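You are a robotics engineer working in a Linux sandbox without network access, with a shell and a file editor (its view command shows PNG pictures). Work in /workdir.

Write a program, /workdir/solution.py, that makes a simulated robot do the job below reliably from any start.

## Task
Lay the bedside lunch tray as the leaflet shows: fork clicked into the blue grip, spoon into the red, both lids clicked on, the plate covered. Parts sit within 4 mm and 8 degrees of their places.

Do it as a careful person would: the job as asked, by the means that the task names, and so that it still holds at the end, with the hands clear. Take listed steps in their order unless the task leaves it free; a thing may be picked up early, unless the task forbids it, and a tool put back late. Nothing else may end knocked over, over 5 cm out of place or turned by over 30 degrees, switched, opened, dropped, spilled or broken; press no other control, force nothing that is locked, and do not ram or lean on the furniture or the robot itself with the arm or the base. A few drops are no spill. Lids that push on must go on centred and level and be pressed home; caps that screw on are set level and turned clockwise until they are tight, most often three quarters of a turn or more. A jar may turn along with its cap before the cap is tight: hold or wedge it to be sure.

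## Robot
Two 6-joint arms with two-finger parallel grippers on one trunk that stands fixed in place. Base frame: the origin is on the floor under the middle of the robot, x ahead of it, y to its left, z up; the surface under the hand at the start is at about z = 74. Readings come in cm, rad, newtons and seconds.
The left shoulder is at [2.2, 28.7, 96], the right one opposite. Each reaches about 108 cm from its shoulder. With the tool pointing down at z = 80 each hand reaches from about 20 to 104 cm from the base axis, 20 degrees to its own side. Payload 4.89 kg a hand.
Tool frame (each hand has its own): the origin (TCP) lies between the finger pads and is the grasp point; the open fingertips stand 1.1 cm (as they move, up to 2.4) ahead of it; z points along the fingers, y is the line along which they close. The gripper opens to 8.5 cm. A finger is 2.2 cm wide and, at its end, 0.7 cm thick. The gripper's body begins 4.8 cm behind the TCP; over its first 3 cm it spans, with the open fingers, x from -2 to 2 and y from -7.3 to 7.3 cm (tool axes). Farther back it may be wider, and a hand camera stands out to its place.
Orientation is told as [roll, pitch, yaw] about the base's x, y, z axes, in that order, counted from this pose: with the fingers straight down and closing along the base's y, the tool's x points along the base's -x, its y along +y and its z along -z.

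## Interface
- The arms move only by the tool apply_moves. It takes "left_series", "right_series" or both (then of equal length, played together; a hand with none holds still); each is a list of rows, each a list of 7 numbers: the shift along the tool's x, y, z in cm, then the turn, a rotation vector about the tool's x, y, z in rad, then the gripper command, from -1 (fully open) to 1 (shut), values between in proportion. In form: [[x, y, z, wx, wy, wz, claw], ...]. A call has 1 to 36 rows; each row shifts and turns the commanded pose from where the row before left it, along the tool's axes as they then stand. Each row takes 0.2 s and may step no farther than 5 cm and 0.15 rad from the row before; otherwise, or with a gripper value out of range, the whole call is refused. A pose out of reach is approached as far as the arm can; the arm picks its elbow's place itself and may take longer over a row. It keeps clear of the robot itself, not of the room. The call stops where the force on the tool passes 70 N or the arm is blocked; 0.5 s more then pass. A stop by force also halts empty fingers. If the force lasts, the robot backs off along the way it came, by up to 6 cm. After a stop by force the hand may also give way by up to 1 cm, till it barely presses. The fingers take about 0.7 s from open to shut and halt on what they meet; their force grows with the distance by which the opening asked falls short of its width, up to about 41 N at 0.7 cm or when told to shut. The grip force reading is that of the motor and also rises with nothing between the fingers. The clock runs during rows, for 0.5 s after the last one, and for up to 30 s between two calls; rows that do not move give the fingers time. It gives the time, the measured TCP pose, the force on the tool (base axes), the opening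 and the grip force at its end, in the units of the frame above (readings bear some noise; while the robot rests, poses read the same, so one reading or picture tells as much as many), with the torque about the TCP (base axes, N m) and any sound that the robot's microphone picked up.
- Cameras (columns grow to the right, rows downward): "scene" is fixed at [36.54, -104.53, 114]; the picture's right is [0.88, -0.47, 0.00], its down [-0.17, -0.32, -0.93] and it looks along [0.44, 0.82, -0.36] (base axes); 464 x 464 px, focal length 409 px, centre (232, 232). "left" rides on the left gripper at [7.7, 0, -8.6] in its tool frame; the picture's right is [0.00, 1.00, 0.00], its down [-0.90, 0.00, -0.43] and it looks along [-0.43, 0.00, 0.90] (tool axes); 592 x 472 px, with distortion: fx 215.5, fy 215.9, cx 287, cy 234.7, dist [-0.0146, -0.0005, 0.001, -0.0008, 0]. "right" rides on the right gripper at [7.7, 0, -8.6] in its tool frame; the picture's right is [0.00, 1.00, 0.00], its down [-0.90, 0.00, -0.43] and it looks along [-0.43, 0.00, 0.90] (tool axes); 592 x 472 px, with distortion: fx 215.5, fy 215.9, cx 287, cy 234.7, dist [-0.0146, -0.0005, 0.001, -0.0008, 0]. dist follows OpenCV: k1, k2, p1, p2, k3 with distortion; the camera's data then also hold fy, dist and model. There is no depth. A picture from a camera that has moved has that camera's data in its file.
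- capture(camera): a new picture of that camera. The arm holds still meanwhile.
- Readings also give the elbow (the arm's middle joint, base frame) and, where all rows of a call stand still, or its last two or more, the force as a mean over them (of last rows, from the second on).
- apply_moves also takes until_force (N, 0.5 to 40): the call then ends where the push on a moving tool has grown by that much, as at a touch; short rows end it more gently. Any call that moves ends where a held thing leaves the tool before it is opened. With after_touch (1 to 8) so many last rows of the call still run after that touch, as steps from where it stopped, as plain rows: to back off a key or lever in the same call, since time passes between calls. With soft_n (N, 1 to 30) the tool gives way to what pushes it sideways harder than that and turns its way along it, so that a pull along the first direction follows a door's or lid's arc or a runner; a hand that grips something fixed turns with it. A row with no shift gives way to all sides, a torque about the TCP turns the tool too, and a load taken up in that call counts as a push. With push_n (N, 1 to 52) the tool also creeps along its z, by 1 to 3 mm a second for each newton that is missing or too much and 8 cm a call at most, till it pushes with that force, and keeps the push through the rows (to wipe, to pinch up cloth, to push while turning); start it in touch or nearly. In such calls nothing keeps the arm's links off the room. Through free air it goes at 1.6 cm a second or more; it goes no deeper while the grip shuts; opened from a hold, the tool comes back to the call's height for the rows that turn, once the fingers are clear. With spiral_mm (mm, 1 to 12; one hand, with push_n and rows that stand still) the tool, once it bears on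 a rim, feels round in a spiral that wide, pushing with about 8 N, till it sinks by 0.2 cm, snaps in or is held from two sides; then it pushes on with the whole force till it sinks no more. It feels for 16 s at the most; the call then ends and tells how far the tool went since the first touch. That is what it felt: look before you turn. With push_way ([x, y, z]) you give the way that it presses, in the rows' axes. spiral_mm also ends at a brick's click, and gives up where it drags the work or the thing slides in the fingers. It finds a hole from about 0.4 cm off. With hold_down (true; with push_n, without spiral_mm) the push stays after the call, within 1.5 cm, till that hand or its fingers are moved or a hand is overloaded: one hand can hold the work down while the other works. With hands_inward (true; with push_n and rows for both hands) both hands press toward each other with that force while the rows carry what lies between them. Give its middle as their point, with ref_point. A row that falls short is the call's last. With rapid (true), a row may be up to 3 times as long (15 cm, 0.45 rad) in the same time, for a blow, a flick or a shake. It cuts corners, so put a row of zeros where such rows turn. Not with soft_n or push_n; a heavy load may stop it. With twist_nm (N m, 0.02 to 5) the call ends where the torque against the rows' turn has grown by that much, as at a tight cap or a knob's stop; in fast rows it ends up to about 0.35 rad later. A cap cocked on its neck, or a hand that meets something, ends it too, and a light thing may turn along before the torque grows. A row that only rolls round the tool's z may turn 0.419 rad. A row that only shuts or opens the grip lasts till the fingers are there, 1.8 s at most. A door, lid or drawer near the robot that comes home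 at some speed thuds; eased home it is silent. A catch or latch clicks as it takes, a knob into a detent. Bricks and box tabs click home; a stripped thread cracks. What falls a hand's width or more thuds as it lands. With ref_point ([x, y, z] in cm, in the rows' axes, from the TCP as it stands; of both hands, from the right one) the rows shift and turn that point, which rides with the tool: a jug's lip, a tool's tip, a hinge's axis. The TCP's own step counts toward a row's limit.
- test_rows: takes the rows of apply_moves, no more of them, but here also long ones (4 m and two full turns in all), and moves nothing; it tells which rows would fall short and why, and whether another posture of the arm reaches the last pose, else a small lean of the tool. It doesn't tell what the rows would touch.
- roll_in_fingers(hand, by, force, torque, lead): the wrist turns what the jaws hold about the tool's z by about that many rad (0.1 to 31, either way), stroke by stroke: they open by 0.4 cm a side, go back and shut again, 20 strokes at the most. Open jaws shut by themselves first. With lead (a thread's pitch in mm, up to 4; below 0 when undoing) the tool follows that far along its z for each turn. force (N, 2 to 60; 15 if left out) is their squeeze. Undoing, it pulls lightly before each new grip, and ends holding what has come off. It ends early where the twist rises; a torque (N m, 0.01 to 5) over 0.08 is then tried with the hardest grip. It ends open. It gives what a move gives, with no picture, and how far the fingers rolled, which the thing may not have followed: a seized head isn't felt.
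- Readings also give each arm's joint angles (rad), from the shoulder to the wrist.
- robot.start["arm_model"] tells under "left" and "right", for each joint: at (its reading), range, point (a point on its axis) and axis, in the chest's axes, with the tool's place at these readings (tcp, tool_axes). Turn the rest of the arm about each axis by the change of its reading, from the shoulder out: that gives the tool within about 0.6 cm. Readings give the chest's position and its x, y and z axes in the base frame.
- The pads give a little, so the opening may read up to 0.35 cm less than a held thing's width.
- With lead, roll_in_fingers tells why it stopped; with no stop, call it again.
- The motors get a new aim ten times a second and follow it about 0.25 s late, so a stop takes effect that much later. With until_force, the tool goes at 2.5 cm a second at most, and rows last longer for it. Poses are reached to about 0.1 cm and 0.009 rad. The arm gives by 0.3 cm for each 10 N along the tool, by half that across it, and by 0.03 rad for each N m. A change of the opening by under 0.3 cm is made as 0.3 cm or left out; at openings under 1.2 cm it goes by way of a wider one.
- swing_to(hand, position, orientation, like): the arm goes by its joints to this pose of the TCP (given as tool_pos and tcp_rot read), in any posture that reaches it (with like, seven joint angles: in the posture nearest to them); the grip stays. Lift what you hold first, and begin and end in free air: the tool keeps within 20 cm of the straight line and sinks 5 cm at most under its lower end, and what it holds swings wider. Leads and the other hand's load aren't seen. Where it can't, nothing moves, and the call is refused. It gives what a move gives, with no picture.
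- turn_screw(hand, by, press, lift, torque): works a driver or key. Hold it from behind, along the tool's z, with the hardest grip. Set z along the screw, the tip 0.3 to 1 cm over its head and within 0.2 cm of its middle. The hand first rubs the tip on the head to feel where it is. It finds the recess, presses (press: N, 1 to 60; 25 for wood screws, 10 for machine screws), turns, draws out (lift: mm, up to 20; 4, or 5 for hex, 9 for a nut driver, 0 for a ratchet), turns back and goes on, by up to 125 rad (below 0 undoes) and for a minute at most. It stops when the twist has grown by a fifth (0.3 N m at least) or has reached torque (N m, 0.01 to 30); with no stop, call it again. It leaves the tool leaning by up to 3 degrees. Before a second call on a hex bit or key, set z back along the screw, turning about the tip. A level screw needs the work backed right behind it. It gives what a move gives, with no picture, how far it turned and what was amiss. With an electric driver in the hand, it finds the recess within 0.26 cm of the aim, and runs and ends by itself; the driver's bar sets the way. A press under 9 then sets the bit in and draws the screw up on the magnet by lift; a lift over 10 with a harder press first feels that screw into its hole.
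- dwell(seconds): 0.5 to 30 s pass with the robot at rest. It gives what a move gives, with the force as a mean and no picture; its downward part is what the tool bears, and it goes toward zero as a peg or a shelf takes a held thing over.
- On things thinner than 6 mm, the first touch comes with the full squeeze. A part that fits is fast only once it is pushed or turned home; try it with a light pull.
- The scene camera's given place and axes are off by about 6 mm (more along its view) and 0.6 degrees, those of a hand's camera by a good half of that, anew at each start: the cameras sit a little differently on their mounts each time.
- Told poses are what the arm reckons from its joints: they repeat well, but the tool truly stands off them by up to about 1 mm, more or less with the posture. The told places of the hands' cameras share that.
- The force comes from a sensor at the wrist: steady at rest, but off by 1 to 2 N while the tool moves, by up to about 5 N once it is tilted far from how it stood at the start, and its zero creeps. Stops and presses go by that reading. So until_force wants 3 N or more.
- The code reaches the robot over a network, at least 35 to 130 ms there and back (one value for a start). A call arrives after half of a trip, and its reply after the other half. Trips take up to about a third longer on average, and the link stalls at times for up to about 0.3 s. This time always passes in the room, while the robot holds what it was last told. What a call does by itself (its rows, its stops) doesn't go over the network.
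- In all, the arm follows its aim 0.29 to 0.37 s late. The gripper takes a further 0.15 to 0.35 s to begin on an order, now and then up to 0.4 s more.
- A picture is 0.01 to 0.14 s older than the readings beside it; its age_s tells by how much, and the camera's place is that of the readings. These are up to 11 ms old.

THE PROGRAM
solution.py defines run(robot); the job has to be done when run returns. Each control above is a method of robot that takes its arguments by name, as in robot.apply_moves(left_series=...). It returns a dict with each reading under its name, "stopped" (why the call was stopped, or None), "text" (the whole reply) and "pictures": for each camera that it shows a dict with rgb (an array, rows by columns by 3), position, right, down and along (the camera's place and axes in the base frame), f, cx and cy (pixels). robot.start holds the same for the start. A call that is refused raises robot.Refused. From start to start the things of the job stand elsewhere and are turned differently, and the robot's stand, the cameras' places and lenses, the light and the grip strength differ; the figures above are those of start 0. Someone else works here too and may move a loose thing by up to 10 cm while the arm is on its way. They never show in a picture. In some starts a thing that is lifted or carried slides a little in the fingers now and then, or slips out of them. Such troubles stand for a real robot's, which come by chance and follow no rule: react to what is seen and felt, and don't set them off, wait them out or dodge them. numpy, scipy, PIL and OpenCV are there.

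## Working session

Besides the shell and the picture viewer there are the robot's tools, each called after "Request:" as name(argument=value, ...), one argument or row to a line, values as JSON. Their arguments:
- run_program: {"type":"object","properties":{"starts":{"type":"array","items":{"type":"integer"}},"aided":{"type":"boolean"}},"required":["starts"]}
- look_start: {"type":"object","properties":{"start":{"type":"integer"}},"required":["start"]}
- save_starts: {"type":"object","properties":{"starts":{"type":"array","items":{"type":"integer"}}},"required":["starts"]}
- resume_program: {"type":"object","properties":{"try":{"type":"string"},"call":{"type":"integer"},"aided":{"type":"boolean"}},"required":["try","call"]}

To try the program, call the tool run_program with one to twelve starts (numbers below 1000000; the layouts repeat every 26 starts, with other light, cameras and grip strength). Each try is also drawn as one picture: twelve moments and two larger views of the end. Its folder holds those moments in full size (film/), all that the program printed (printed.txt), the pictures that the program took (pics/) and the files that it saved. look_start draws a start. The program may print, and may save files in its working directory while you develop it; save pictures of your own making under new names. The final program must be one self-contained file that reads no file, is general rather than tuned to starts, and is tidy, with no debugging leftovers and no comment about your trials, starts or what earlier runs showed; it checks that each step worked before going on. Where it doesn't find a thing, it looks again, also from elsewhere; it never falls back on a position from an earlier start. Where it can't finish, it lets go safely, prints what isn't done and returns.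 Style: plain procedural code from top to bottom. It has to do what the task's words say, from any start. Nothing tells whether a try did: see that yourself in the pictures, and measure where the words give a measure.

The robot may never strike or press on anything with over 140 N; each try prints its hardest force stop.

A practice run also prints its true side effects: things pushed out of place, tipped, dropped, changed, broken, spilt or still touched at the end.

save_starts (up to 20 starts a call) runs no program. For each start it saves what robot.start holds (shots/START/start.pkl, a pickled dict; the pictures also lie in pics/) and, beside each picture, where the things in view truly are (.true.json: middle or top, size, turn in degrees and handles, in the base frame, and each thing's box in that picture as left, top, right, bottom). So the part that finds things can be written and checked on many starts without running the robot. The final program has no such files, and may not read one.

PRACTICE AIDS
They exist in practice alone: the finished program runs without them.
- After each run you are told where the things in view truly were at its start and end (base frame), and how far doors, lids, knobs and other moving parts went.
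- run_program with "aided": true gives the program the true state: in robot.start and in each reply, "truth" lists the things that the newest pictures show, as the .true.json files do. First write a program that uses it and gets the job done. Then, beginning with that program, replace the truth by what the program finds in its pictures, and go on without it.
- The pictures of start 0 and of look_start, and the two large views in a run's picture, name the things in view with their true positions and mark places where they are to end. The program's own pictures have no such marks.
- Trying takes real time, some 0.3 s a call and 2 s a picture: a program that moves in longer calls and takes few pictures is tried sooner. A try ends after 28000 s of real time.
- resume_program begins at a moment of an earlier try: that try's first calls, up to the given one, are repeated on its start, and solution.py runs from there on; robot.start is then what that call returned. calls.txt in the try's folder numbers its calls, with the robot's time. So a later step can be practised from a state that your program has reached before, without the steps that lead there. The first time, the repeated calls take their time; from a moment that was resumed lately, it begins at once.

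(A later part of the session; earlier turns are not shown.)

Request:
run_program(
  starts=[125,126,127,128,129,130,131,132],
  aided=true,
)

```text
start 125: the program ran to its end; ended at 1266 s after 636 calls; force stops 0; side effects: none; picture: runs/024_start125/film.png
truly, at the start (base frame, cm): bedside tray middle [74.5, -10.0, 75.5], turned -90.0 degrees; lipped plate middle [65.5, 23.1, 75.6], turned -87.0 degrees; pea soup bowl middle [103.1, -32.0, 76.3], turned 180.0 degrees; two-handled holder middle [79.5, -38.0, 76.5], turned 24.0 degrees; peach dessert pot middle [93.1, -22.3, 76.2], turned -87.0 degrees; tablet cup middle [93.9, -9.5, 75.5], turned 48.0 degrees; plate cover middle [85.8, 23.8, 76.8], turned -88.0 degrees; feeding beaker middle [97.4, -61.3, 78.6], turned -110.0 degrees; diet card middle [95.2, 1.2, 77.3], turned -82.0 degrees; weighted grip middle [80.5, 40.2, 79.0], turned 55.0 degrees; weighted grip middle [64.0, 38.2, 79.0], turned -112.0 degrees; short fork middle [60.6, -50.5, 75.8], turned -10.0 degrees; short spoon middle [65.5, -51.0, 75.5], turned -10.0 degrees; soup bowl lid middle [77.8, -53.0, 75.5], turned -5.0 degrees; spout lid middle [62.9, -37.8, 75.7], turned -166.0 degrees; cutlery rest middle [63.1, -50.2, 74.7], turned -100.0 degrees
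truly, at the end (base frame, cm): bedside tray middle [74.5, -10.0, 75.5], turned -90.0 degrees; lipped plate middle [70.6, 0.5, 76.3], turned -89.0 degrees; pea soup bowl middle [66.5, -24.6, 77.1], turned 178.0 degrees; two-handled holder middle [82.4, -22.5, 77.2], turned 90.0 degrees; peach dessert pot middle [84.4, -11.3, 76.9], turned -82.0 degrees; tablet cup middle [84.3, -3.7, 76.2], turned 79.0 degrees; plate cover middle [70.5, 0.5, 79.9], turned -90.0 degrees; feeding beaker middle [82.3, -22.5, 79.7], turned -134.0 degrees; diet card middle [84.5, 4.4, 77.2], turned -90.0 degrees; weighted grip middle [66.4, -11.8, 76.6], turned 90.0 degrees; weighted grip middle [66.4, -16.6, 76.6], turned -90.0 degrees; short fork middle [73.3, -11.9, 76.7], turned 90.0 degrees; short spoon middle [73.0, -16.6, 76.5], turned 90.0 degrees; soup bowl lid middle [66.5, -24.6, 80.2], turned -5.0 degrees; spout lid middle [82.3, -22.5, 85.0], turned -89.0 degrees; cutlery rest middle [63.2, -50.2, 74.7], turned -100.0 degrees
3 problems; the tray is laid cpu 210

start 126: the program ran to its end; ended at 4911 s after 2900 calls; force stops 0; side effects: none; picture: runs/024_start126/film.png
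truly, at the start (base frame, cm): bedside tray middle [70.6, 5.4, 75.5], turned -90.0 degrees; lipped plate middle [62.1, 38.8, 75.6], turned -95.0 degrees; pea soup bowl middle [89.1, -23.3, 76.3], turned -86.0 degrees; two-handled holder middle [77.8, -24.9, 76.5], turned -88.0 degrees; peach dessert pot middle [78.2, -39.0, 76.2], turned 19.0 degrees; tablet cup middle [91.0, 7.0, 75.5], turned -53.0 degrees; plate cover middle [90.1, 39.8, 76.8], turned -161.0 degrees; feeding beaker middle [52.2, -41.2, 78.6], turned -178.0 degrees; diet card middle [92.0, 22.4, 77.3], turned -85.0 degrees; weighted grip middle [75.3, 32.2, 79.0], turned 37.0 degrees; weighted grip middle [70.6, 53.1, 79.0], turned 116.0 degrees; short fork middle [63.9, -39.7, 75.8], turned 1.0 degrees; short spoon middle [68.9, -39.3, 75.5], turned 1.0 degrees; soup bowl lid middle [95.4, -37.2, 75.5], turned 10.0 degrees; spout lid middle [68.4, -20.1, 75.7], turned 2.0 degrees; cutlery rest middle [66.4, -38.9, 74.7], turned -89.0 degrees
truly, at the end (base frame, cm): bedside tray middle [70.4, 4.4, 75.5], turned -90.0 degrees; lipped plate middle [66.4, 14.9, 76.3], turned -90.0 degrees; pea soup bowl middle [62.3, -10.1, 77.1], turned -87.0 degrees; two-handled holder middle [78.2, -8.1, 77.2], turned -90.0 degrees; peach dessert pot middle [80.5, 3.8, 77.4], turned -34.0 degrees; tablet cup middle [80.2, 10.5, 76.2], turned -73.0 degrees; plate cover middle [66.4, 14.9, 79.9], turned -165.0 degrees; feeding beaker middle [78.2, -8.1, 79.7], turned -178.0 degrees; diet card middle [80.4, 18.8, 77.2], turned -90.0 degrees; weighted grip middle [62.3, 2.6, 76.6], turned 90.0 degrees; weighted grip middle [62.3, -2.2, 76.6], turned -91.0 degrees; short fork middle [75.8, 3.4, 75.6], turned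 55.0 degrees; short spoon middle [74.3, -2.2, 75.0], turned 90.0 degrees; soup bowl lid middle [62.3, -10.1, 80.2], turned 13.0 degrees; spout lid middle [78.2, -8.1, 85.0], turned -89.0 degrees; cutlery rest middle [66.4, -38.9, 74.7], turned -89.0 degrees
26 problems; not done: fork, spoon, pot cpu 449

start 127: the program ran to its end; ended at 2862 s after 1192 calls; force stops 0; side effects: none; picture: runs/024_start127/film.png
truly, at the start (base frame, cm): bedside tray middle [69.0, 6.5, 75.5], turned -86.0 degrees; lipped plate middle [62.7, 40.9, 75.6], turned -175.0 degrees; pea soup bowl middle [84.0, -22.7, 76.3], turned -92.0 degrees; two-handled holder middle [68.4, -24.5, 76.5], turned -89.0 degrees; peach dessert pot middle [91.7, 10.4, 76.2], turned -180.0 degrees; tablet cup middle [93.5, -21.8, 75.5], turned 51.0 degrees; plate cover middle [88.5, 44.2, 76.8], turned -142.0 degrees; feeding beaker middle [59.8, -20.7, 78.6], turned 12.0 degrees; diet card middle [91.6, 23.6, 77.3], turned -96.0 degrees; weighted grip middle [55.6, 53.6, 79.0], turned 126.0 degrees; weighted grip middle [70.5, 60.1, 79.0], turned 172.0 degrees; short fork middle [55.8, -36.8, 75.8], turned -7.0 degrees; short spoon middle [60.8, -37.1, 75.5], turned -7.0 degrees; soup bowl lid middle [84.5, -39.9, 75.5], turned -154.0 degrees; spout lid middle [69.4, -49.1, 75.7], turned -87.0 degrees; cutlery rest middle [58.4, -36.4, 74.7], turned -97.0 degrees
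truly, at the end (base frame, cm): bedside tray middle [69.0, 6.5, 75.5], turned -86.0 degrees; lipped plate middle [64.4, 16.7, 76.3], turned -86.0 degrees; pea soup bowl middle [62.0, -8.7, 77.1], turned -90.0 degrees; two-handled holder middle [77.7, -5.4, 77.2], turned -84.0 degrees; peach dessert pot middle [78.9, 6.0, 76.9], turned -178.0 degrees; tablet cup middle [98.5, -6.6, 75.8], turned 0.0 degrees; plate cover middle [64.4, 16.7, 79.9], turned -140.0 degrees; feeding beaker middle [77.8, -5.4, 79.7], turned 14.0 degrees; diet card middle [78.0, 21.6, 77.2], turned -86.0 degrees; weighted grip middle [61.2, 4.2, 76.6], turned 94.0 degrees; weighted grip middle [61.6, -0.7, 76.6], turned 93.0 degrees; short fork middle [73.0, -20.9, 74.3], turned 45.0 degrees; short spoon middle [71.9, -19.8, 74.7], turned -160.0 degrees; soup bowl lid middle [62.0, -8.7, 80.2], turned -151.0 degrees; spout lid middle [77.8, -5.4, 85.0], turned -83.0 degrees; cutlery rest middle [58.3, -36.4, 74.7], turned -97.0 degrees
27 problems; not done: fork, spoon, cup cpu 599

start 128: the program ran to its end; ended at 1798 s after 910 calls; force stops 0; side effects: none; picture: runs/024_start128/film.png
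truly, at the start (base frame, cm): bedside tray middle [66.7, -5.8, 75.5], turned -89.0 degrees; lipped plate middle [62.9, 27.8, 75.6], turned -85.0 degrees; pea soup bowl middle [91.3, -22.6, 76.3], turned -108.0 degrees; two-handled holder middle [72.8, -34.5, 76.5], turned -90.0 degrees; peach dessert pot middle [92.2, -3.7, 76.2], turned 88.0 degrees; tablet cup middle [90.7, -36.4, 75.5], turned 134.0 degrees; plate cover middle [94.5, 29.1, 76.8], turned -2.0 degrees; feeding beaker middle [81.5, -40.1, 78.6], turned -2.0 degrees; diet card middle [92.2, 5.4, 77.3], turned -82.0 degrees; weighted grip middle [56.9, 43.8, 79.0], turned -86.0 degrees; weighted grip middle [78.0, 35.7, 79.0], turned 134.0 degrees; short fork middle [56.2, -48.1, 75.8], turned -19.0 degrees; short spoon middle [61.1, -49.4, 75.5], turned -19.0 degrees; soup bowl lid middle [103.2, -46.5, 75.5], turned -122.0 degrees; spout lid middle [59.0, -36.1, 75.7], turned -83.0 degrees; cutlery rest middle [58.8, -48.2, 74.7], turned -109.0 degrees
truly, at the end (base frame, cm): bedside tray middle [66.7, -5.8, 75.5], turned -89.0 degrees; lipped plate middle [62.5, 4.5, 76.3], turned -89.0 degrees; pea soup bowl middle [59.1, -20.6, 77.1], turned -115.0 degrees; two-handled holder middle [74.8, -18.1, 77.2], turned -89.0 degrees; peach dessert pot middle [76.5, -7.0, 76.9], turned 66.0 degrees; tablet cup middle [76.4, 0.6, 76.2], turned 137.0 degrees; plate cover middle [62.6, 4.4, 79.9], turned -3.0 degrees; feeding beaker middle [74.9, -18.0, 79.7], turned -2.0 degrees; diet card middle [76.5, 8.9, 77.2], turned -89.0 degrees; weighted grip middle [58.7, -7.8, 76.6], turned -89.0 degrees; weighted grip middle [58.8, -12.5, 76.6], turned -89.0 degrees; short fork middle [65.6, -7.7, 76.8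], turned 91.0 degrees; short spoon middle [65.4, -12.4, 76.7], turned -89.0 degrees; soup bowl lid middle [59.1, -20.6, 80.2], turned -122.0 degrees; spout lid middle [74.9, -18.0, 85.0], turned -87.0 degrees; cutlery rest middle [58.8, -48.2, 74.7], turned -109.0 degrees
10 problems; the tray is laid cpu 238

start 129: the program ran to its end; ended at 3107 s after 1631 calls; force stops 0; side effects: none; picture: runs/024_start129/film.png
truly, at the start (base frame, cm): bedside tray middle [69.5, -10.0, 75.5], turned -90.0 degrees; lipped plate middle [59.0, 27.7, 75.6], turned 72.0 degrees; pea soup bowl middle [84.5, -40.4, 76.3], turned 21.0 degrees; two-handled holder middle [72.5, -43.8, 76.5], turned -88.0 degrees; peach dessert pot middle [101.2, -37.4, 76.2], turned -59.0 degrees; tablet cup middle [88.7, -27.9, 75.5], turned 102.0 degrees; plate cover middle [90.1, 24.1, 76.8], turned -3.0 degrees; feeding beaker middle [96.9, -55.4, 78.6], turned -157.0 degrees; diet card middle [89.8, -2.0, 77.3], turned -88.0 degrees; weighted grip middle [76.9, 36.9, 79.0], turned 100.0 degrees; weighted grip middle [71.3, 44.4, 79.0], turned 148.0 degrees; short fork middle [56.9, -53.4, 75.8], turned 8.0 degrees; short spoon middle [61.8, -52.5, 75.5], turned 8.0 degrees; soup bowl lid middle [71.6, -60.0, 75.5], turned 76.0 degrees; spout lid middle [63.4, -39.4, 75.7], turned -83.0 degrees; cutlery rest middle [59.3, -52.4, 74.7], turned -82.0 degrees
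truly, at the end (base frame, cm): bedside tray middle [69.5, -10.0, 75.5], turned -90.0 degrees; lipped plate middle [65.5, 0.4, 76.3], turned -89.0 degrees; pea soup bowl middle [61.5, -24.6, 77.1], turned 18.0 degrees; two-handled holder middle [77.4, -22.5, 77.2], turned -90.0 degrees; peach dessert pot middle [79.4, -11.2, 76.9], turned -78.0 degrees; tablet cup middle [79.4, -3.8, 76.2], turned 147.0 degrees; plate cover middle [65.4, 0.5, 79.9], turned -3.0 degrees; feeding beaker middle [77.5, -22.5, 79.7], turned -155.0 degrees; diet card middle [79.5, 4.4, 77.2], turned -90.0 degrees; weighted grip middle [61.4, -11.8, 76.6], turned 90.0 degrees; weighted grip middle [61.4, -16.6, 76.6], turned -91.0 degrees; short fork middle [68.3, -11.8, 76.7], turned 90.0 degrees; short spoon middle [61.2, -50.9, 75.5], turned 8.0 degrees; soup bowl lid middle [61.5, -24.6, 80.2], turned 76.0 degrees; spout lid middle [77.5, -22.5, 85.0], turned -88.0 degrees; cutlery rest middle [59.3, -52.4, 74.7], turned -82.0 degrees
17 problems; not done: spoon cpu 352

start 130: the program ran to its end; ended at 2932 s after 1441 calls; force stops 0; side effects: none; picture: runs/024_start130/film.png
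truly, at the start (base frame, cm): bedside tray middle [73.7, -13.2, 75.5], turned -92.0 degrees; lipped plate middle [68.0, 17.0, 75.6], turned -90.0 degrees; pea soup bowl middle [94.9, -39.3, 76.3], turned -8.0 degrees; two-handled holder middle [80.7, -41.9, 76.5], turned -101.0 degrees; peach dessert pot middle [109.6, -44.4, 76.2], turned -67.0 degrees; tablet cup middle [89.3, 12.1, 75.5], turned 108.0 degrees; plate cover middle [93.8, 28.8, 76.8], turned 51.0 degrees; feeding beaker middle [85.6, -60.9, 78.6], turned 171.0 degrees; diet card middle [98.2, -3.3, 77.3], turned -111.0 degrees; weighted grip middle [71.8, 35.3, 79.0], turned 36.0 degrees; weighted grip middle [63.0, 31.4, 79.0], turned 16.0 degrees; short fork middle [60.7, -57.3, 75.8], turned 12.0 degrees; short spoon middle [65.6, -56.0, 75.5], turned 12.0 degrees; soup bowl lid middle [102.1, -57.3, 75.5], turned -160.0 degrees; spout lid middle [68.2, -39.2, 75.7], turned -118.0 degrees; cutlery rest middle [63.0, -56.1, 74.7], turned -78.0 degrees
truly, at the end (base frame, cm): bedside tray middle [73.7, -13.2, 75.5], turned -91.0 degrees; lipped plate middle [70.1, -2.5, 76.3], turned -92.0 degrees; pea soup bowl middle [65.4, -27.6, 77.1], turned -8.0 degrees; two-handled holder middle [81.3, -25.9, 77.2], turned -92.0 degrees; peach dessert pot middle [83.6, -14.6, 76.9], turned -68.0 degrees; tablet cup middle [83.7, -7.2, 76.2], turned 107.0 degrees; plate cover middle [93.7, 29.6, 76.8], turned 48.0 degrees; feeding beaker middle [81.4, -25.9, 79.7], turned 168.0 degrees; diet card middle [84.1, 1.1, 77.2], turned -91.0 degrees; weighted grip middle [65.6, -14.9, 76.6], turned 89.0 degrees; weighted grip middle [68.5, -4.7, 77.7], turned -31.0 degrees; short fork middle [72.5, -15.0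, 76.8], turned 89.0 degrees; short spoon middle [65.6, -56.0, 75.5], turned 12.0 degrees; soup bowl lid middle [65.4, -27.6, 80.2], turned -162.0 degrees; spout lid middle [81.4, -25.9, 85.0], turned -89.0 degrees; cutlery rest middle [63.0, -56.1, 74.7], turned -78.0 degrees
20 problems; not done: red grip, spoon, cover cpu 482

start 131: the program ran to its end; ended at 1689 s after 816 calls; force stops 0; side effects: none; picture: runs/024_start131/film.png
truly, at the start (base frame, cm): bedside tray middle [66.4, 1.2, 75.5], turned -91.0 degrees; lipped plate middle [67.9, 33.8, 75.6], turned -92.0 degrees; pea soup bowl middle [88.3, -27.3, 76.3], turned -69.0 degrees; two-handled holder middle [70.5, -28.1, 76.5], turned 171.0 degrees; peach dessert pot middle [90.8, -6.2, 76.2], turned -179.0 degrees; tablet cup middle [90.8, -16.9, 75.5], turned -172.0 degrees; plate cover middle [97.9, 36.4, 76.8], turned -56.0 degrees; feeding beaker middle [58.7, -27.3, 78.6], turned 57.0 degrees; diet card middle [89.0, 4.3, 77.3], turned -102.0 degrees; weighted grip middle [61.0, 53.3, 79.0], turned -12.0 degrees; weighted grip middle [55.7, 54.3, 79.0], turned 73.0 degrees; short fork middle [57.2, -40.9, 75.8], turned -20.0 degrees; short spoon middle [62.0, -42.3, 75.5], turned -20.0 degrees; soup bowl lid middle [73.1, -48.7, 75.5], turned 92.0 degrees; spout lid middle [70.7, -39.2, 75.7], turned 95.0 degrees; cutlery rest middle [59.8, -41.0, 74.7], turned -110.0 degrees
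truly, at the end (base frame, cm): bedside tray middle [66.4, 1.2, 75.5], turned -91.0 degrees; lipped plate middle [62.7, 11.8, 76.3], turned -90.0 degrees; pea soup bowl middle [58.3, -13.1, 77.1], turned -69.0 degrees; two-handled holder middle [74.0, -11.4, 77.2], turned 89.0 degrees; peach dessert pot middle [76.3, -0.2, 76.9], turned -180.0 degrees; tablet cup middle [76.4, 7.3, 76.2], turned -142.0 degrees; plate cover middle [62.6, 11.8, 79.9], turned -60.0 degrees; feeding beaker middle [74.0, -11.3, 79.7], turned 54.0 degrees; diet card middle [76.7, 15.6, 77.2], turned -91.0 degrees; weighted grip middle [58.3, -0.5, 76.6], turned -91.0 degrees; weighted grip middle [58.2, -5.2, 76.6], turned 89.0 degrees; short fork middle [65.2, -0.6, 76.7], turned 89.0 degrees; short spoon middle [64.8, -5.3, 76.5], turned 89.0 degrees; soup bowl lid middle [58.3, -13.1, 80.2], turned 94.0 degrees; spout lid middle [65.8, -17.8, 76.7], turned 3.0 degrees; cutlery rest middle [59.8, -41.0, 74.7], turned -110.0 degrees
12 problems; not done: spout lid cpu 264

start 132: the program ran to its end; ended at 1447 s after 727 calls; force stops 0; side effects: none; picture: runs/024_start132/film.png
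truly, at the start (base frame, cm): bedside tray middle [74.7, 3.5, 75.5], turned 91.0 degrees; lipped plate middle [63.9, 39.2, 75.6], turned -127.0 degrees; pea soup bowl middle [96.8, -11.1, 76.3], turned 84.0 degrees; two-handled holder middle [76.5, -25.0, 76.5], turned -86.0 degrees; peach dessert pot middle [76.9, -37.7, 76.2], turned 40.0 degrees; tablet cup middle [93.8, 2.4, 75.5], turned 91.0 degrees; plate cover middle [92.2, 40.4, 76.8], turned 140.0 degrees; feeding beaker middle [86.4, -22.1, 78.6], turned -84.0 degrees; diet card middle [96.0, 12.5, 77.3], turned -111.0 degrees; weighted grip middle [63.1, 58.2, 79.0], turned -19.0 degrees; weighted grip middle [82.7, 58.0, 79.0], turned -85.0 degrees; short fork middle [63.3, -38.2, 75.8], turned 0.0 degrees; short spoon middle [68.3, -37.9, 75.5], turned 0.0 degrees; soup bowl lid middle [90.9, -32.1, 75.5], turned 177.0 degrees; spout lid middle [65.5, -23.4, 75.7], turned -82.0 degrees; cutlery rest middle [65.8, -37.4, 74.7], turned -90.0 degrees
truly, at the end (base frame, cm): bedside tray middle [74.7, 3.5, 75.5], turned 91.0 degrees; lipped plate middle [78.8, -6.9, 76.3], turned 91.0 degrees; pea soup bowl middle [82.4, 18.2, 77.1], turned 83.0 degrees; two-handled holder middle [66.8, 15.9, 77.2], turned -89.0 degrees; peach dessert pot middle [64.8, 4.6, 76.9], turned 30.0 degrees; tablet cup middle [65.0, -2.7, 76.2], turned 133.0 degrees; plate cover middle [78.9, -6.8, 79.9], turned 128.0 degrees; feeding beaker middle [66.8, 15.9, 79.7], turned -74.0 degrees; diet card middle [64.9, -11.2, 77.7], turned -89.0 degrees; weighted grip middle [82.8, 5.5, 76.6], turned -90.0 degrees; weighted grip middle [82.7, 10.3, 76.6], turned -89.0 degrees; short fork middle [75.9, 5.4, 76.7], turned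 -89.0 degrees; short spoon middle [76.1, 10.2, 76.5], turned -89.0 degrees; soup bowl lid middle [82.4, 18.2, 80.2], turned 177.0 degrees; spout lid middle [66.8, 15.9, 85.0], turned 90.0 degrees; cutlery rest middle [65.8, -37.4, 74.7], turned -90.0 degrees
3 problems; the tray is laid cpu 197
```

```bash
cd /workdir; ls; ls runs | tail -12; wc -l src/*.py; cat src/a_model.py src/b_plan.py
```

```text
dev
pics
runs
shots
solution.py
src
start0
tmp
023_start117
023_start121
023_start123
023_start124
024_start125
024_start126
024_start127
024_start128
024_start129
024_start130
024_start131
024_start132
  213 src/a_model.py
  239 src/b_plan.py
  110 src/c_move.py
  371 src/d_see.py
  577 src/e_task.py
 1510 total
"""Lay the bedside lunch tray in the order of its leaflet.

Lengths are in cm and poses are 4 x 4 matrices in the base frame. A part's own
frame has z up and its origin under its middle; the tray's x points to the
diner's right and its y away from the diner. A step that goes wrong raises
RuntimeError, and is then tried again from what the cameras show.
"""
import cv2
import numpy as np
from scipy.ndimage import gaussian_filter1d, maximum_filter1d
from scipy.spatial.transform import Rotation

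TABLE = 74.0
SIDE = {"left": 1, "right": -1}
OTHER = {"left": "right", "right": "left"}
inv = np.linalg.inv
norm = np.linalg.norm

STATE = {}  # the robot, its newest reading, the jaw commands and camera mounts
WORLD = {}  # name -> pose of every thing that has been found
HELD = {}  # hand -> (name, pose of that part in the tool frame)
LAID = []  # the parts that lie in their places on the tray


# ------------------------------------------------------------------- poses

def pose(x=0.0, y=0.0, z=0.0, yaw=0.0, pitch=0.0, roll=0.0):
    """Make a pose from a position and angles in degrees."""
    result = np.eye(4)
    result[:3, :3] = Rotation.from_euler("xyz", [roll, pitch, yaw], degrees=True).as_matrix()
    result[:3, 3] = x, y, z
    return result


def twist(vector):
    """Make a pose from a shift and a rotation vector, or many poses from many."""
    vector = np.array(vector, float)
    result = np.tile(np.eye(4), vector.shape[:-1] + (1, 1))
    result[..., :3, :3] = Rotation.from_rotvec(vector[..., 3:]).as_matrix()
    result[..., :3, 3] = vector[..., :3]
    return result


def untwist(frame):
    return np.r_[frame[:3, 3], Rotation.from_matrix(frame[:3, :3]).as_rotvec()]


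def place(frames, points):
    """Carry points from one frame, or from each of many, into the base frame."""
    return points @ np.swapaxes(frames[..., :3, :3], -1, -2) + frames[..., None, :3, 3]


def heading(frame):
    return np.degrees(np.arctan2(frame[1, 0], frame[0, 0]))


def distance(first, second):
    return norm(first[:3, 3] - second[:3, 3])


def apart(first, second):
    """How far two poses of a small thing differ, in cm, their turn included."""
    return distance(first, second) + 3 * norm(untwist(inv(first) @ second)[3:])


def angle(first, second):
    """Degrees between two unit vectors."""
    return np.degrees(np.arccos(np.clip(first @ second, -1, 1)))


DOWN = pose(pitch=180)


# ------------------------------------------------------------------ shapes

def ring(radius, z, x=0.0, y=0.0):
    turn = np.linspace(0, 2 * np.pi, 49)
    return np.c_[x + radius * np.cos(turn), y + radius * np.sin(turn), np.full(49, z)]


def turned(*profile, x=0.0, y=0.0):
    """Points on a round solid, given as (radius, height) pairs."""
    return np.concatenate([ring(radius, z, x, y) for radius, z in profile])


def block(xs, ys, zs, end=None):
    """Points that fill a box; it tapers if another rectangle ends it."""
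    def spread(span):
        return np.linspace(*span, int(abs(span[1] - span[0])) + 2)
    a, b, c = (grid.ravel() for grid in np.meshgrid(spread(xs), spread(ys), spread(zs)))
    if end is not None:
        share = (c - zs[0]) / (zs[1] - zs[0])
        a = a + share * (end[0][0] + (a - xs[0]) * np.diff(end[0]) / np.diff(xs) - a)
        b = b + share * (end[1][0] + (b - ys[0]) * np.diff(end[1]) / np.diff(ys) - b)
    return np.c_[a, b, c]


FLOOR = 0.7
RINGS = {"plate": (-10.5, -4.0, 6.33), "bowl": (14.6, -8.0, 3.34), "holder": (12.5, 7.8, 3.24),
         "pot": (1.2, 9.8, 2.58), "cup": (-6.2, 9.8, 1.98)}
CRADLES = {"blue grip": 1.8, "red grip": 6.6}
LEAN = pose(roll=-30)
GRIP = [turned((1.3, 0), (1.4, 0.15), (1.4, 9.8), (1.27, 10))]
MOUNDS = (3.2, 1.16), (-2.6, 2.19), (-0.59, -3.35)
HANDLE = block((-0.52, 0.52), (-6.6, 1.6), (0, 0.25))

# Every thing is a list of convex pieces. Cutlery has its origin where it is held.
SOLIDS = {
    "tray": [block((-20, 20), (-14, 14), (0, FLOOR)), block((-18, -11), (9.3, 10.7), (0, 1.9))]
    + [block((-20, 20), (14 * s, 13.6 * s), (0, 1.75)) for s in (1, -1)]
    + [block((20 * s, 19.6 * s), (-14, 14), (0, 1.75)) for s in (1, -1)]
    + [block((x - 1, x + 1), (-13.5, -13.05), (0, 2.85)) for x in CRADLES.values()]
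    + [block((x + 1.45 * s, x + 1.8 * s), (y - 0.3, y + 0.3), (0, 2.9))
       for x in CRADLES.values() for s in (1, -1) for y in (-4, -12)]
    + [np.r_[ring(radius - 0.1, 1.25, x, y)[k:k + 4], ring(radius + 0.1, 1.25, x, y)[k:k + 4]]
       for x, y, radius in RINGS.values() for k in range(0, 48, 3)],
    "leaflet": [place(LEAN, block((-21, 21), (0, 0.5), (z, z + 2))) for z in range(0, 30, 2)],
    "rest": [block((-4.2, 4.2), (-5.35, 4.3), (0, 0.6)), block((-4.2, 4.2), (-5.2, -4.3), (0, 1.4))],
    "stand": [block((-3.8, 3.8), (-2, 2), (0, 0.8)), block((-3.4, 3.4), (-0.7, 0.7), (0.8, 2))],
    "blue grip": GRIP,
    "red grip": GRIP,
    "fork": [HANDLE, np.r_[block((-0.52, 0.52), (1.5, 1.6), (0, 0.25)),
                           block((-1.27, 1.27), (2.9, 4.0), (0, 0.25))],
             block((-1.22, 1.22), (4.0, 7.2), (0.2, 0.5))],
    "spoon": [HANDLE, turned((1.65, 0.3), (0.8, -0.2)) * [1, 1.58, 1] + [0, 4.0, 0]],
    "pot": [turned((2.2, 0), (2.51, 4.42))],
    "cup": [turned((1.62, 0), (1.96, 3.02))],
    "card": [block((-2.95, 2.95), (-0.17, 0.17), (0, 5))],
    "plate": [turned((6.0, 0), (8.24, 0.9), (8.25, 3.17))]
    + [turned((2.4, 0.7), (2.33, 1.3), (1.85, 2.1), (0.9, 2.75), x=x, y=y) for x, y in MOUNDS],
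    "cover": [turned((8.83, 0), (8.76, 0.9), (8.08, 2.0), (1.2, 3.0)), turned((1.2, 3.0), (1.42, 5.4))],
    "bowl": [turned((2.92, 0), (4.17, 2.0), (4.17, 4.7))],
    "bowl lid": [turned((4.5, 0), (4.5, 0.72), (4.28, 1.1)), turned((1.08, 1.1), (1.24, 2.95))],
    "holder": [turned((2.8, 0), (2.88, 0.3), (2.86, 5.0))]
    + [block((3.0 * s, 6.1 * s), (-0.4, 0.4), (1.5, 4.8)) for s in (1, -1)],
    "beaker": [turned((2.36, 0), (2.44, 0.3), (2.42, 9.2))],
    "spout lid": [turned((2.75, 0), (2.79, 0.95), (2.6, 1.32)),
                  turned((1.0, 1.3), (0.52, 3.35), y=-2.0) * [1, 0.76, 1]],
}

# How each part is taken; the jaws close along y after a turn by one of the spins.
# width: between the pads; squeeze: opening asked; gap: opening on the way in;
# out, height: where the pads meet the part; depth: how far the tips reach past that;
# floor: lowest height for a fingertip; lean: most tilt of the tool against the part;
# period: turn that leaves the part looking the same.
ALL_ROUND = range(0, 360, 10)
GRASP_KEYS = "width", "squeeze", "gap", "out", "height", "depth", "floor", "lean", "period", "spins"
GRASPS = {name: dict(zip(GRASP_KEYS, row)) for name, row in {
    "blue grip": (2.8, 0.0, 3.9, 0.0, 5.2, 0.8, 0.0, 110, 10, ALL_ROUND),
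    "red grip": (2.8, 0.0, 3.9, 0.0, 5.2, 0.8, 0.0, 110, 10, ALL_ROUND),
    "fork": (1.0, 0.0, 3.0, 0.0, 0.1, 0.55, -0.6, 10, 360, (90,)),
    "spoon": (1.0, 0.0, 3.0, 0.0, 0.1, 0.55, -0.6, 10, 360, (90,)),
    "pot": (5.05, 4.7, 7.0, 0.0, 4.0, 2.0, 1.6, 100, 10, ALL_ROUND),
    "cup": (3.85, 3.5, 5.8, 0.0, 2.7, 1.5, 1.0, 100, 10, ALL_ROUND),
    "card": (6.0, 5.65, 7.6, 0.0, 3.5, 1.3, 1.7, 140, 180, (90, 270)),
    "plate": (0.5, 0.0, 2.4, 8.1, 2.6, 1.4, 1.2, 20, 360, ALL_ROUND),
    "cover": (2.9, 0.0, 5.2, 0.0, 5.1, 1.6, 3.4, 40, 10, ALL_ROUND),
    "bowl": (0.45, 0.0, 2.4, 4.0, 4.3, 1.3, 3.0, 40, 10, ALL_ROUND),
    "bowl lid": (2.5, 0.0, 4.8, 0.0, 2.7, 1.3, 1.35, 50, 10, ALL_ROUND),
    "holder": (5.8, 0.0, 7.6, 0.0, 3.6, 1.4, 1.6, 50, 180, (0, 180)),
    "beaker": (4.9, 0.0, 6.8, 0.0, 7.6, 1.5, 5.4, 100, 10, ALL_ROUND),
    "spout lid": (5.6, 0.0, 7.4, 0.0, 1.0, 0.75, 0.25, 20, 360, ALL_ROUND),
}.items()}
# Long parts can also be taken this far from the usual point.
ALONG = {"blue grip": [(0, 0, -3), (0, 0, 3)], "red grip": [(0, 0, -3), (0, 0, 3)],
         "fork": [(0, -2.5, 0), (0, -5, 0)], "spoon": [(0, -2.5, 0), (0, -5, 0)], "beaker": [(0, 0, -2)],
         "card": [(0, 0, -1.5), (0, 0, 0.7)]}

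# The leaflet's steps in order: part -> (what it goes on, its pose there, how deep it sinks in).
STEPS = {
    "blue grip": ("tray", pose(CRADLES["blue grip"], -12.75, 2.6, roll=-90), 1.5),
    "red grip": ("tray", pose(CRADLES["red grip"], -12.75, 2.6, roll=-90), 1.5),
    "fork": ("blue grip", pose(0, 0.12, 11.6, roll=90), 5.0),
    "spoon": ("red grip", pose(0, 0.12, 11.6, roll=90), 5.0),
    "pot": ("tray", pose(*RINGS["pot"][:2], FLOOR), 0.5),
    "cup": ("tray", pose(*RINGS["cup"][:2], FLOOR), 0.5),
    "card": ("tray", pose(-14.5, 10.0, FLOOR), 1.2),
    "plate": ("tray", pose(*RINGS["plate"][:2], FLOOR), 0.5),
    "cover": ("plate", pose(z=2.4), 0.8),
    "bowl": ("tray", pose(*RINGS["bowl"][:2], FLOOR), 0.5),
    "bowl lid": ("bowl", pose(z=4.2), 0.5),
    "holder": ("tray", pose(*RINGS["holder"][:2], FLOOR), 0.5),
    "beaker": ("holder", pose(z=0.4), 4.6),
    "spout lid": ("beaker", pose(z=8.4), 0.8),
}
CUTLERY = ("fork", "spoon")
FLAT = CUTLERY + ("card",)
TOPPLING = ("blue grip", "red grip", "card", "beaker", "cup", "pot", "holder")
SLIM = TOPPLING + ("spout lid",)  # held between the jaws, which hide nothing of them
# Lids that click on: the height of the face that is pressed, and how far the click lowers them.
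LIDS = {"bowl lid": (1.1, 0.2), "spout lid": (1.3, 0.2)}


def middle(name, frame=np.eye(4)):
    """The middle of a thing's main piece."""
    return place(frame, (SOLIDS[name][0].min(0) + SOLIDS[name][0].max(0))[None] / 2)[0]


def tip_ahead(width):
    """How far the fingertips stand ahead of the TCP at this opening."""
    return np.sqrt(5.7 ** 2 - (width / 2 - 0.6) ** 2) - 3.3


def hand_pieces(width):
    """The gripper in its tool frame: two fingers, two linkages, body, cable block, camera."""
    half, tip = width / 2, tip_ahead(width)
    finger = np.r_[block((-1.1, 1.1), (half, half + 0.7), (tip, tip - 4.15)),
                   block((-0.7, 0.7), (half + 0.7, half + 1.15), (tip - 1.2, tip - 4.15))]
    linkage = block((-1.4, 1.4), (half + 0.2, half + 3.0), (tip - 4.15, -8.5), ((-2, 2), (1.0, 7.2)))
    body = np.r_[block((-2, 2), (-2.4, 2.4), (-4.8, -8.5)), turned((3.9, -8.8), (3.9, -13))[::3]]
    return [finger, finger * [1, -1, 1], linkage, linkage * [1, -1, 1], body,
            block((-5.6, -3), (-2.2, 2.2), (-7.5, -12.6)), block((6.3, 8.4), (-2.2, 2.2), (-7.8, -11.6), ((4.0, 10.2), (-2.2, 2.2)))]


# ---------------------------------------------------------------- planning

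CELL, CORNER, CELLS = 0.2, np.array([20.0, -90.0]), np.array([620, 900])
MARGINS = np.array([0.0, 0.05, 0.2, 0.6, 1.0, 1.6, 2.4])
BALL = np.array([p for p in np.ndindex(3, 3, 3) if p != (1, 1, 1)]) - 1.0
BALL /= norm(BALL, axis=1, keepdims=True)


def tool(hand):
    """The measured pose of a hand's TCP."""
    reading = STATE["reading"]
    return pose(*reading[hand + "_tool_pos"], *np.degrees(reading[hand + "_tcp_rot"])[::-1]) @ DOWN


def opening(hand):
    return STATE["reading"][hand + "_grip_width"]


def arm(hand, tools):
    """Solve the arm for many tool poses: points along its links, spare reach and wrist roll."""
    side, base = SIDE[hand], STATE["shoulder"][hand]
    ahead = tools[:, :3, 2]
    wrist = tools[:, :3, 3] - 24.22 * ahead
    x, y = (wrist - base)[:, :2].T
    azimuth = np.arctan2(y, x) + side * np.arcsin(np.minimum(13.4 / np.hypot(x, y), 1))
    out = np.c_[np.cos(azimuth), np.sin(azimuth), 0 * azimuth]
    across = np.cross([0, 0, 1], out)
    axis = np.cross(ahead, across)
    bend = norm(axis, axis=1)
    axis /= bend[:, None] + 1e-9
    knuckle = wrist - 10 * axis
    far, high = ((knuckle - base) * out).sum(1), knuckle[:, 2] - base[2]
    span = np.hypot(far, high)
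    rise = np.arctan2(high, far) + np.arccos(np.clip((42.5 ** 2 + span ** 2 - 39.2 ** 2) / (85 * span), -1, 1))
    elbow = base + 42.5 * (np.cos(rise)[:, None] * out + np.sin(rise)[:, None] * [0, 0, 1])
    links = [wrist + k * ahead for k in (-3, 4, 9)] + [knuckle + k * axis for k in (-3, 5)]
    links += [knuckle + side * k * across for k in (6, 13)]
    links += [knuckle + side * 12.7 * across + k * (elbow - knuckle - side * 12.7 * across)
              for k in (0.15, 0.3, 0.45, 0.6, 0.8, 1.0)]
    roll = np.degrees(np.arctan2((axis * tools[:, :3, 1]).sum(1), -(axis * tools[:, :3, 0]).sum(1)))
    spare = np.min([81.7 - span, 12 * (bend - 0.35), 0.5 * (far - 21), 0.15 * (172 - np.abs(roll))], 0)
    return np.stack(links, 1), spare, roll


def arm_pieces(hand, frame):
    """A whole arm as convex pieces, with room for the robot's own collision check."""
    links = arm(hand, frame[None])[0][0]
    pieces = [place(frame, piece) for piece in hand_pieces(opening(hand))]
    return ([(piece[:, None] + 1.5 * BALL).reshape(-1, 3) for piece in pieces]
            + [centre + 8.0 * BALL for centre in links])


def solids(skip):
    return [place(frame, piece) for name, frame in WORLD.items() if name not in skip for piece in SOLIDS[name]]


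def terrain(pieces):
    """Height maps of the table with these pieces on it, widened by each of the margins."""
    heights = np.full(CELLS, TABLE, np.float32)
    for piece in sorted(pieces, key=lambda points: points[:, 2].max()):
        cells = np.round((piece[:, 1::-1] - CORNER[::-1]) / CELL).astype(np.int32)
        cv2.fillConvexPoly(heights, cv2.convexHull(cells), float(piece[:, 2].max()))
    sizes = 2 * np.round(MARGINS[1:] / CELL).astype(int) + 1
    return np.stack([cv2.dilate(heights, cv2.getStructuringElement(cv2.MORPH_ELLIPSE, (size, size)))
                     for size in sizes])


def relief(hand, skip=(), extra=()):
    """Height maps of all that stands in this hand's way."""
    return terrain(solids(skip) + arm_pieces(OTHER[hand], tool(OTHER[hand])) + list(extra))


def headroom(maps, points):
    """Least height of each set of points over each of the maps."""
    cells = np.clip(np.round((points[..., :2] - CORNER) / CELL).astype(int), 0, CELLS - 1)
    return (points[..., 2] - maps[:, cells[..., 0], cells[..., 1]]).min(-1)


def arm_points(links):
    return (links[:, :, None] + 5.0 * BALL[BALL[:, 2] <= 0]).reshape(len(links), -1, 3)


def strain(hand, tools, width, maps):
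    """Cost of standing at each tool pose; infinite if out of reach or touching anything."""
    links, spare, _ = arm(hand, tools)
    cost = np.full(len(tools), np.inf)
    ok = (spare > 0.6) & (tools[:, 2, 2] < -0.4)
    if ok.any():
        pieces = hand_pieces(width)
        fingers, body, limb = (
            MARGINS[(headroom(maps, points) > least).sum(0)] for points, least in (
                (place(tools[ok], np.concatenate(pieces[:2])), 0.05),
                (place(tools[ok], np.concatenate(pieces[2:])), 0.35), (arm_points(links[ok]), 1.5)))
        cost[ok] = np.where((fingers > 0) & (body > 0.5) & (limb > 1.5),
                            0.8 / (fingers + 0.1) + 1.5 / (body + 0.05) + 1.5 / spare[ok], np.inf)
    return cost


def backed_off(tools, share=1.0):
    """The pose from which the hand looks at its target and starts its approach."""
    return pose(z=4.0 * share) @ tools @ pose(z=-3.5 * share)


def approach_strain(hand, tools, width, maps):
    cost = strain(hand, tools, width, maps)
    for share in (0.4, 1.0):
        ok = np.isfinite(cost)
        cost[ok] += 0.2 * strain(hand, backed_off(tools[ok], share), width, maps)
    return cost


def blend(start, end, shares, winding, delay):
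    """Poses between two poses. They turn about the vertical all the way, but tip only after the delay."""
    x, y, z, w = Rotation.from_matrix(end[:3, :3] @ start[:3, :3].T).as_quat()
    turn = (np.degrees(2 * np.arctan2(z, w)) + 180) % 360 - 180 + 360 * winding
    tip = Rotation.from_matrix((pose(yaw=-turn) @ end)[:3, :3] @ start[:3, :3].T).as_rotvec()
    tips = Rotation.from_rotvec(np.outer(np.maximum(shares - delay, 0) / (1 - delay), tip))
    turns = Rotation.from_rotvec(np.outer(shares, [0, 0, np.radians(turn)]))
    frames = np.tile(np.eye(4), (len(shares), 1, 1))
    frames[:, :3, :3] = (turns * tips).as_matrix() @ start[:3, :3]
    frames[:, :3, 3] = start[:3, 3] + np.outer(shares, end[:3, 3] - start[:3, 3])
    return frames


def courses(hand, start, end, delay):
    """Straight and bowed ways between two poses, the straight one first; heights are left for later."""
    shares = np.linspace(0, 1, 51)
    across = np.cross((end - start)[:3, 3], [0, 0, 1]) + 1e-6
    home = (STATE["shoulder"][hand] - (start + end)[:3, 3] / 2) * [1, 1, 0]
    bows = [size * home / norm(home) for size in (0, 6, 14, 24)]
    bows += [size * across / norm(across) * [1, 1, 0] for size in (4, -4, 9, -9, 15, -15, 22, -22)]
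    for winding in (0, 1, -1):
        straight = blend(start, end, shares, winding, delay)
        for shape in (shares, shares ** 2, 1 - (1 - shares) ** 2):
            for bow in bows:
                frames = straight.copy()
                frames[:, :3, 3] += np.outer(np.sin(np.pi * shape), bow)
                yield frames


def route(hand, start, end, width, maps, load=(), delay=0.0):
    """Poses that lead from start to end clear of everything; None if there is no way.

    An empty hand goes high. A load is kept over the table, and goes round things rather than over them.
    """
    cloud = np.concatenate(hand_pieces(width) + list(load))
    ends = np.array([start, end])
    least_spare = min(0.2, arm(hand, ends)[1].min() - 0.1)
    best_path, best_cost = None, np.inf
    for frames in courses(hand, start, end, delay):
        links, _, roll = arm(hand, frames)
        if np.abs(np.diff(roll)).max() > 90:
            continue
        swing = np.arccos(np.clip((frames[1:, :3, :3] * frames[:-1, :3, :3]).sum((1, 2)) / 2 - 0.5, -1, 1))
        steps = np.r_[0, norm(np.diff(frames[:, :2, 3], axis=0), axis=1) + 5 * swing]
        gone = np.cumsum(steps)
        points = np.concatenate([place(frames, cloud), arm_points(links)], 1)
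        needed = maximum_filter1d(frames[:, 2, 3] + 2.2 - headroom(maps[-2:-1], points)[0], 3)
        needed[[0, -1]] = np.maximum(needed[[0, -1]], ends[:, 2, 3])
        if not load:
            cruise = np.minimum(TABLE + 16, np.minimum(start[2, 3] + gone, end[2, 3] + gone[-1] - gone))
            needed = np.max([needed, cruise, frames[:, 2, 3]], 0)
        frames[:, 2, 3] = (needed - 0.8 * np.abs(gone - gone[:, None])).max(1)
        path = np.concatenate([start[None], frames, end[None]])
        cost = gone[-1] + np.abs(np.diff(path[:, 2, 3])).sum()
        if load:
            fall = place(frames, np.concatenate(load))[..., 2].min(1) - TABLE
            inside = np.r_[ends[:, :2, 3], WORLD["tray"][:2, 3] + [(-8, -45), (25, 45)]]
            astray = norm(frames[:, :2, 3] - np.clip(frames[:, :2, 3], inside.min(0), inside.max(0)), axis=1)
            cost += steps @ ((fall / 3) ** 2 + 4 * astray)
        if cost < best_cost and arm(hand, frames)[1].min() > least_spare:
            best_path, best_cost = path, cost
            if not load and needed.max() < max(TABLE + 24, ends[:, 2, 3].max() + 1):
                break
    if best_path is None and delay:
        return route(hand, start, end, width, maps, load)
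    return best_path


def grasp_poses(spec, lean, out, along):
    """Tool poses, in the part's frame, that put the pads on the part; one for each spin."""
    slant = np.radians(min(abs(lean), 80))
    depth = min(spec["depth"], (spec["height"] - spec["floor"] - 1.1 * np.sin(slant)) / np.cos(slant))
    grasp = pose(0, out, spec["height"], pitch=lean) @ DOWN @ pose(z=depth - tip_ahead(spec["width"]))
    return [pose(*along, yaw=spin) @ grasp for spin in spec["spins"]]


def reach_in(hand, name, tools, pads, width, maps):
    """For each of many grasps: how much higher the fingers have to stay, and what it costs."""
    fingers = place(tools, np.concatenate(hand_pieces(width)[:2] + hand_pieces(GRASPS[name]["width"])[:2]))
    shy = np.maximum(0.08 - headroom(maps[:1], fingers)[0], 0)
    bite = pads[:, 2] - fingers[..., 2].min(1) - shy
    tools = twist(np.outer(shy, (0, 0, 1, 0, 0, 0))) @ tools
    cost = approach_strain(hand, tools, width, maps) + 4 * (1 + tools[:, 2, 2]) + 2 * shy + 30 * np.maximum(-bite, 0)
    return shy, np.where((shy == 0) | (bite > (-0.15 if name in FLAT else 0.2)), cost, np.inf)


def plan(name, start, goal):
    """Choose a hand and a grasp that suit both ends of a transfer; rather not one that was tried before.

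    Gives (hand, grasp in the part's frame, how much deeper the fingers may feel their way,
    the goal turned to suit the grasp), or None.
    """
    spec = GRASPS[name]
    spins = np.array(spec["spins"])
    count, turns = len(spins), spins - spins[:, None]
    options = [(lean, out, along) for lean in range(-spec["lean"], spec["lean"] + 1, 10)
               for out in {spec["out"], -spec["out"]} for along in [(0, 0, 0)] + ALONG.get(name, [])]
    grasps = np.array([grasp_poses(spec, *option) for option in options]).reshape(-1, 4, 4)
    offside = np.repeat([norm(along) for _, _, along in options], count)
    pads = np.repeat([np.add(along, (0, 0, spec["height"])) for _, _, along in options], count, 0)
    takes, puts = start @ grasps, goal @ grasps
    jaw_axes = [tools[:, :3, 1].reshape(-1, count, 3) for tools in (takes, puts)]
    swing = np.arccos(np.clip(jaw_axes[0] @ jaw_axes[1].transpose(0, 2, 1), -1, 1))
    stale = sum(4 / (1 + norm((takes - tried) * (2, 2, 2, 1), axis=(1, 2)) ** 2) for tried in STATE["tried"])
    choices = []
    for hand in SIDE:
        maps = relief(hand, skip=[name])
        shy_here, here = reach_in(hand, name, takes, place(start, pads), spec["gap"], maps)
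        shy_there, there = reach_in(hand, name, puts, place(goal, pads), spec["width"] + 0.8, maps)
        here += stale + offside + 2 * np.maximum(takes[:, 2, 0], 0)
        there += 4 * np.abs(puts[:, 2, 1])
        costs = here.reshape(-1, count, 1) + there.reshape(-1, 1, count) + 0.15 * swing
        costs = np.where(turns % spec["period"] == 0, costs, np.inf).reshape(-1, count)
        for k in np.argsort(costs.min(1))[:8]:
            spin = costs[k].argmin()
            end = goal @ pose(yaw=turns[k % count, spin])
            shy = shy_there[k - k % count + spin]
            if shy > shy_here[k] + 0.1:
                grasp, deeper = pose(*shy * end[2, :3]) @ grasps[k], 0.0
            else:
                grasp, deeper = pose(*shy_here[k] * start[2, :3]) @ grasps[k], min(shy_here[k], 0.3)
            choices.append((costs[k, spin], hand, grasp, deeper, end, maps))
    for cost, hand, grasp, deeper, end, maps in sorted(choices, key=lambda choice: choice[0]):
        load = [place(inv(grasp), piece) for piece in SOLIDS[name]]
        if cost < np.inf and route(hand, start @ grasp, end @ grasp, spec["width"], maps, load) is not None:
            return hand, grasp, deeper, end
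    return None
```

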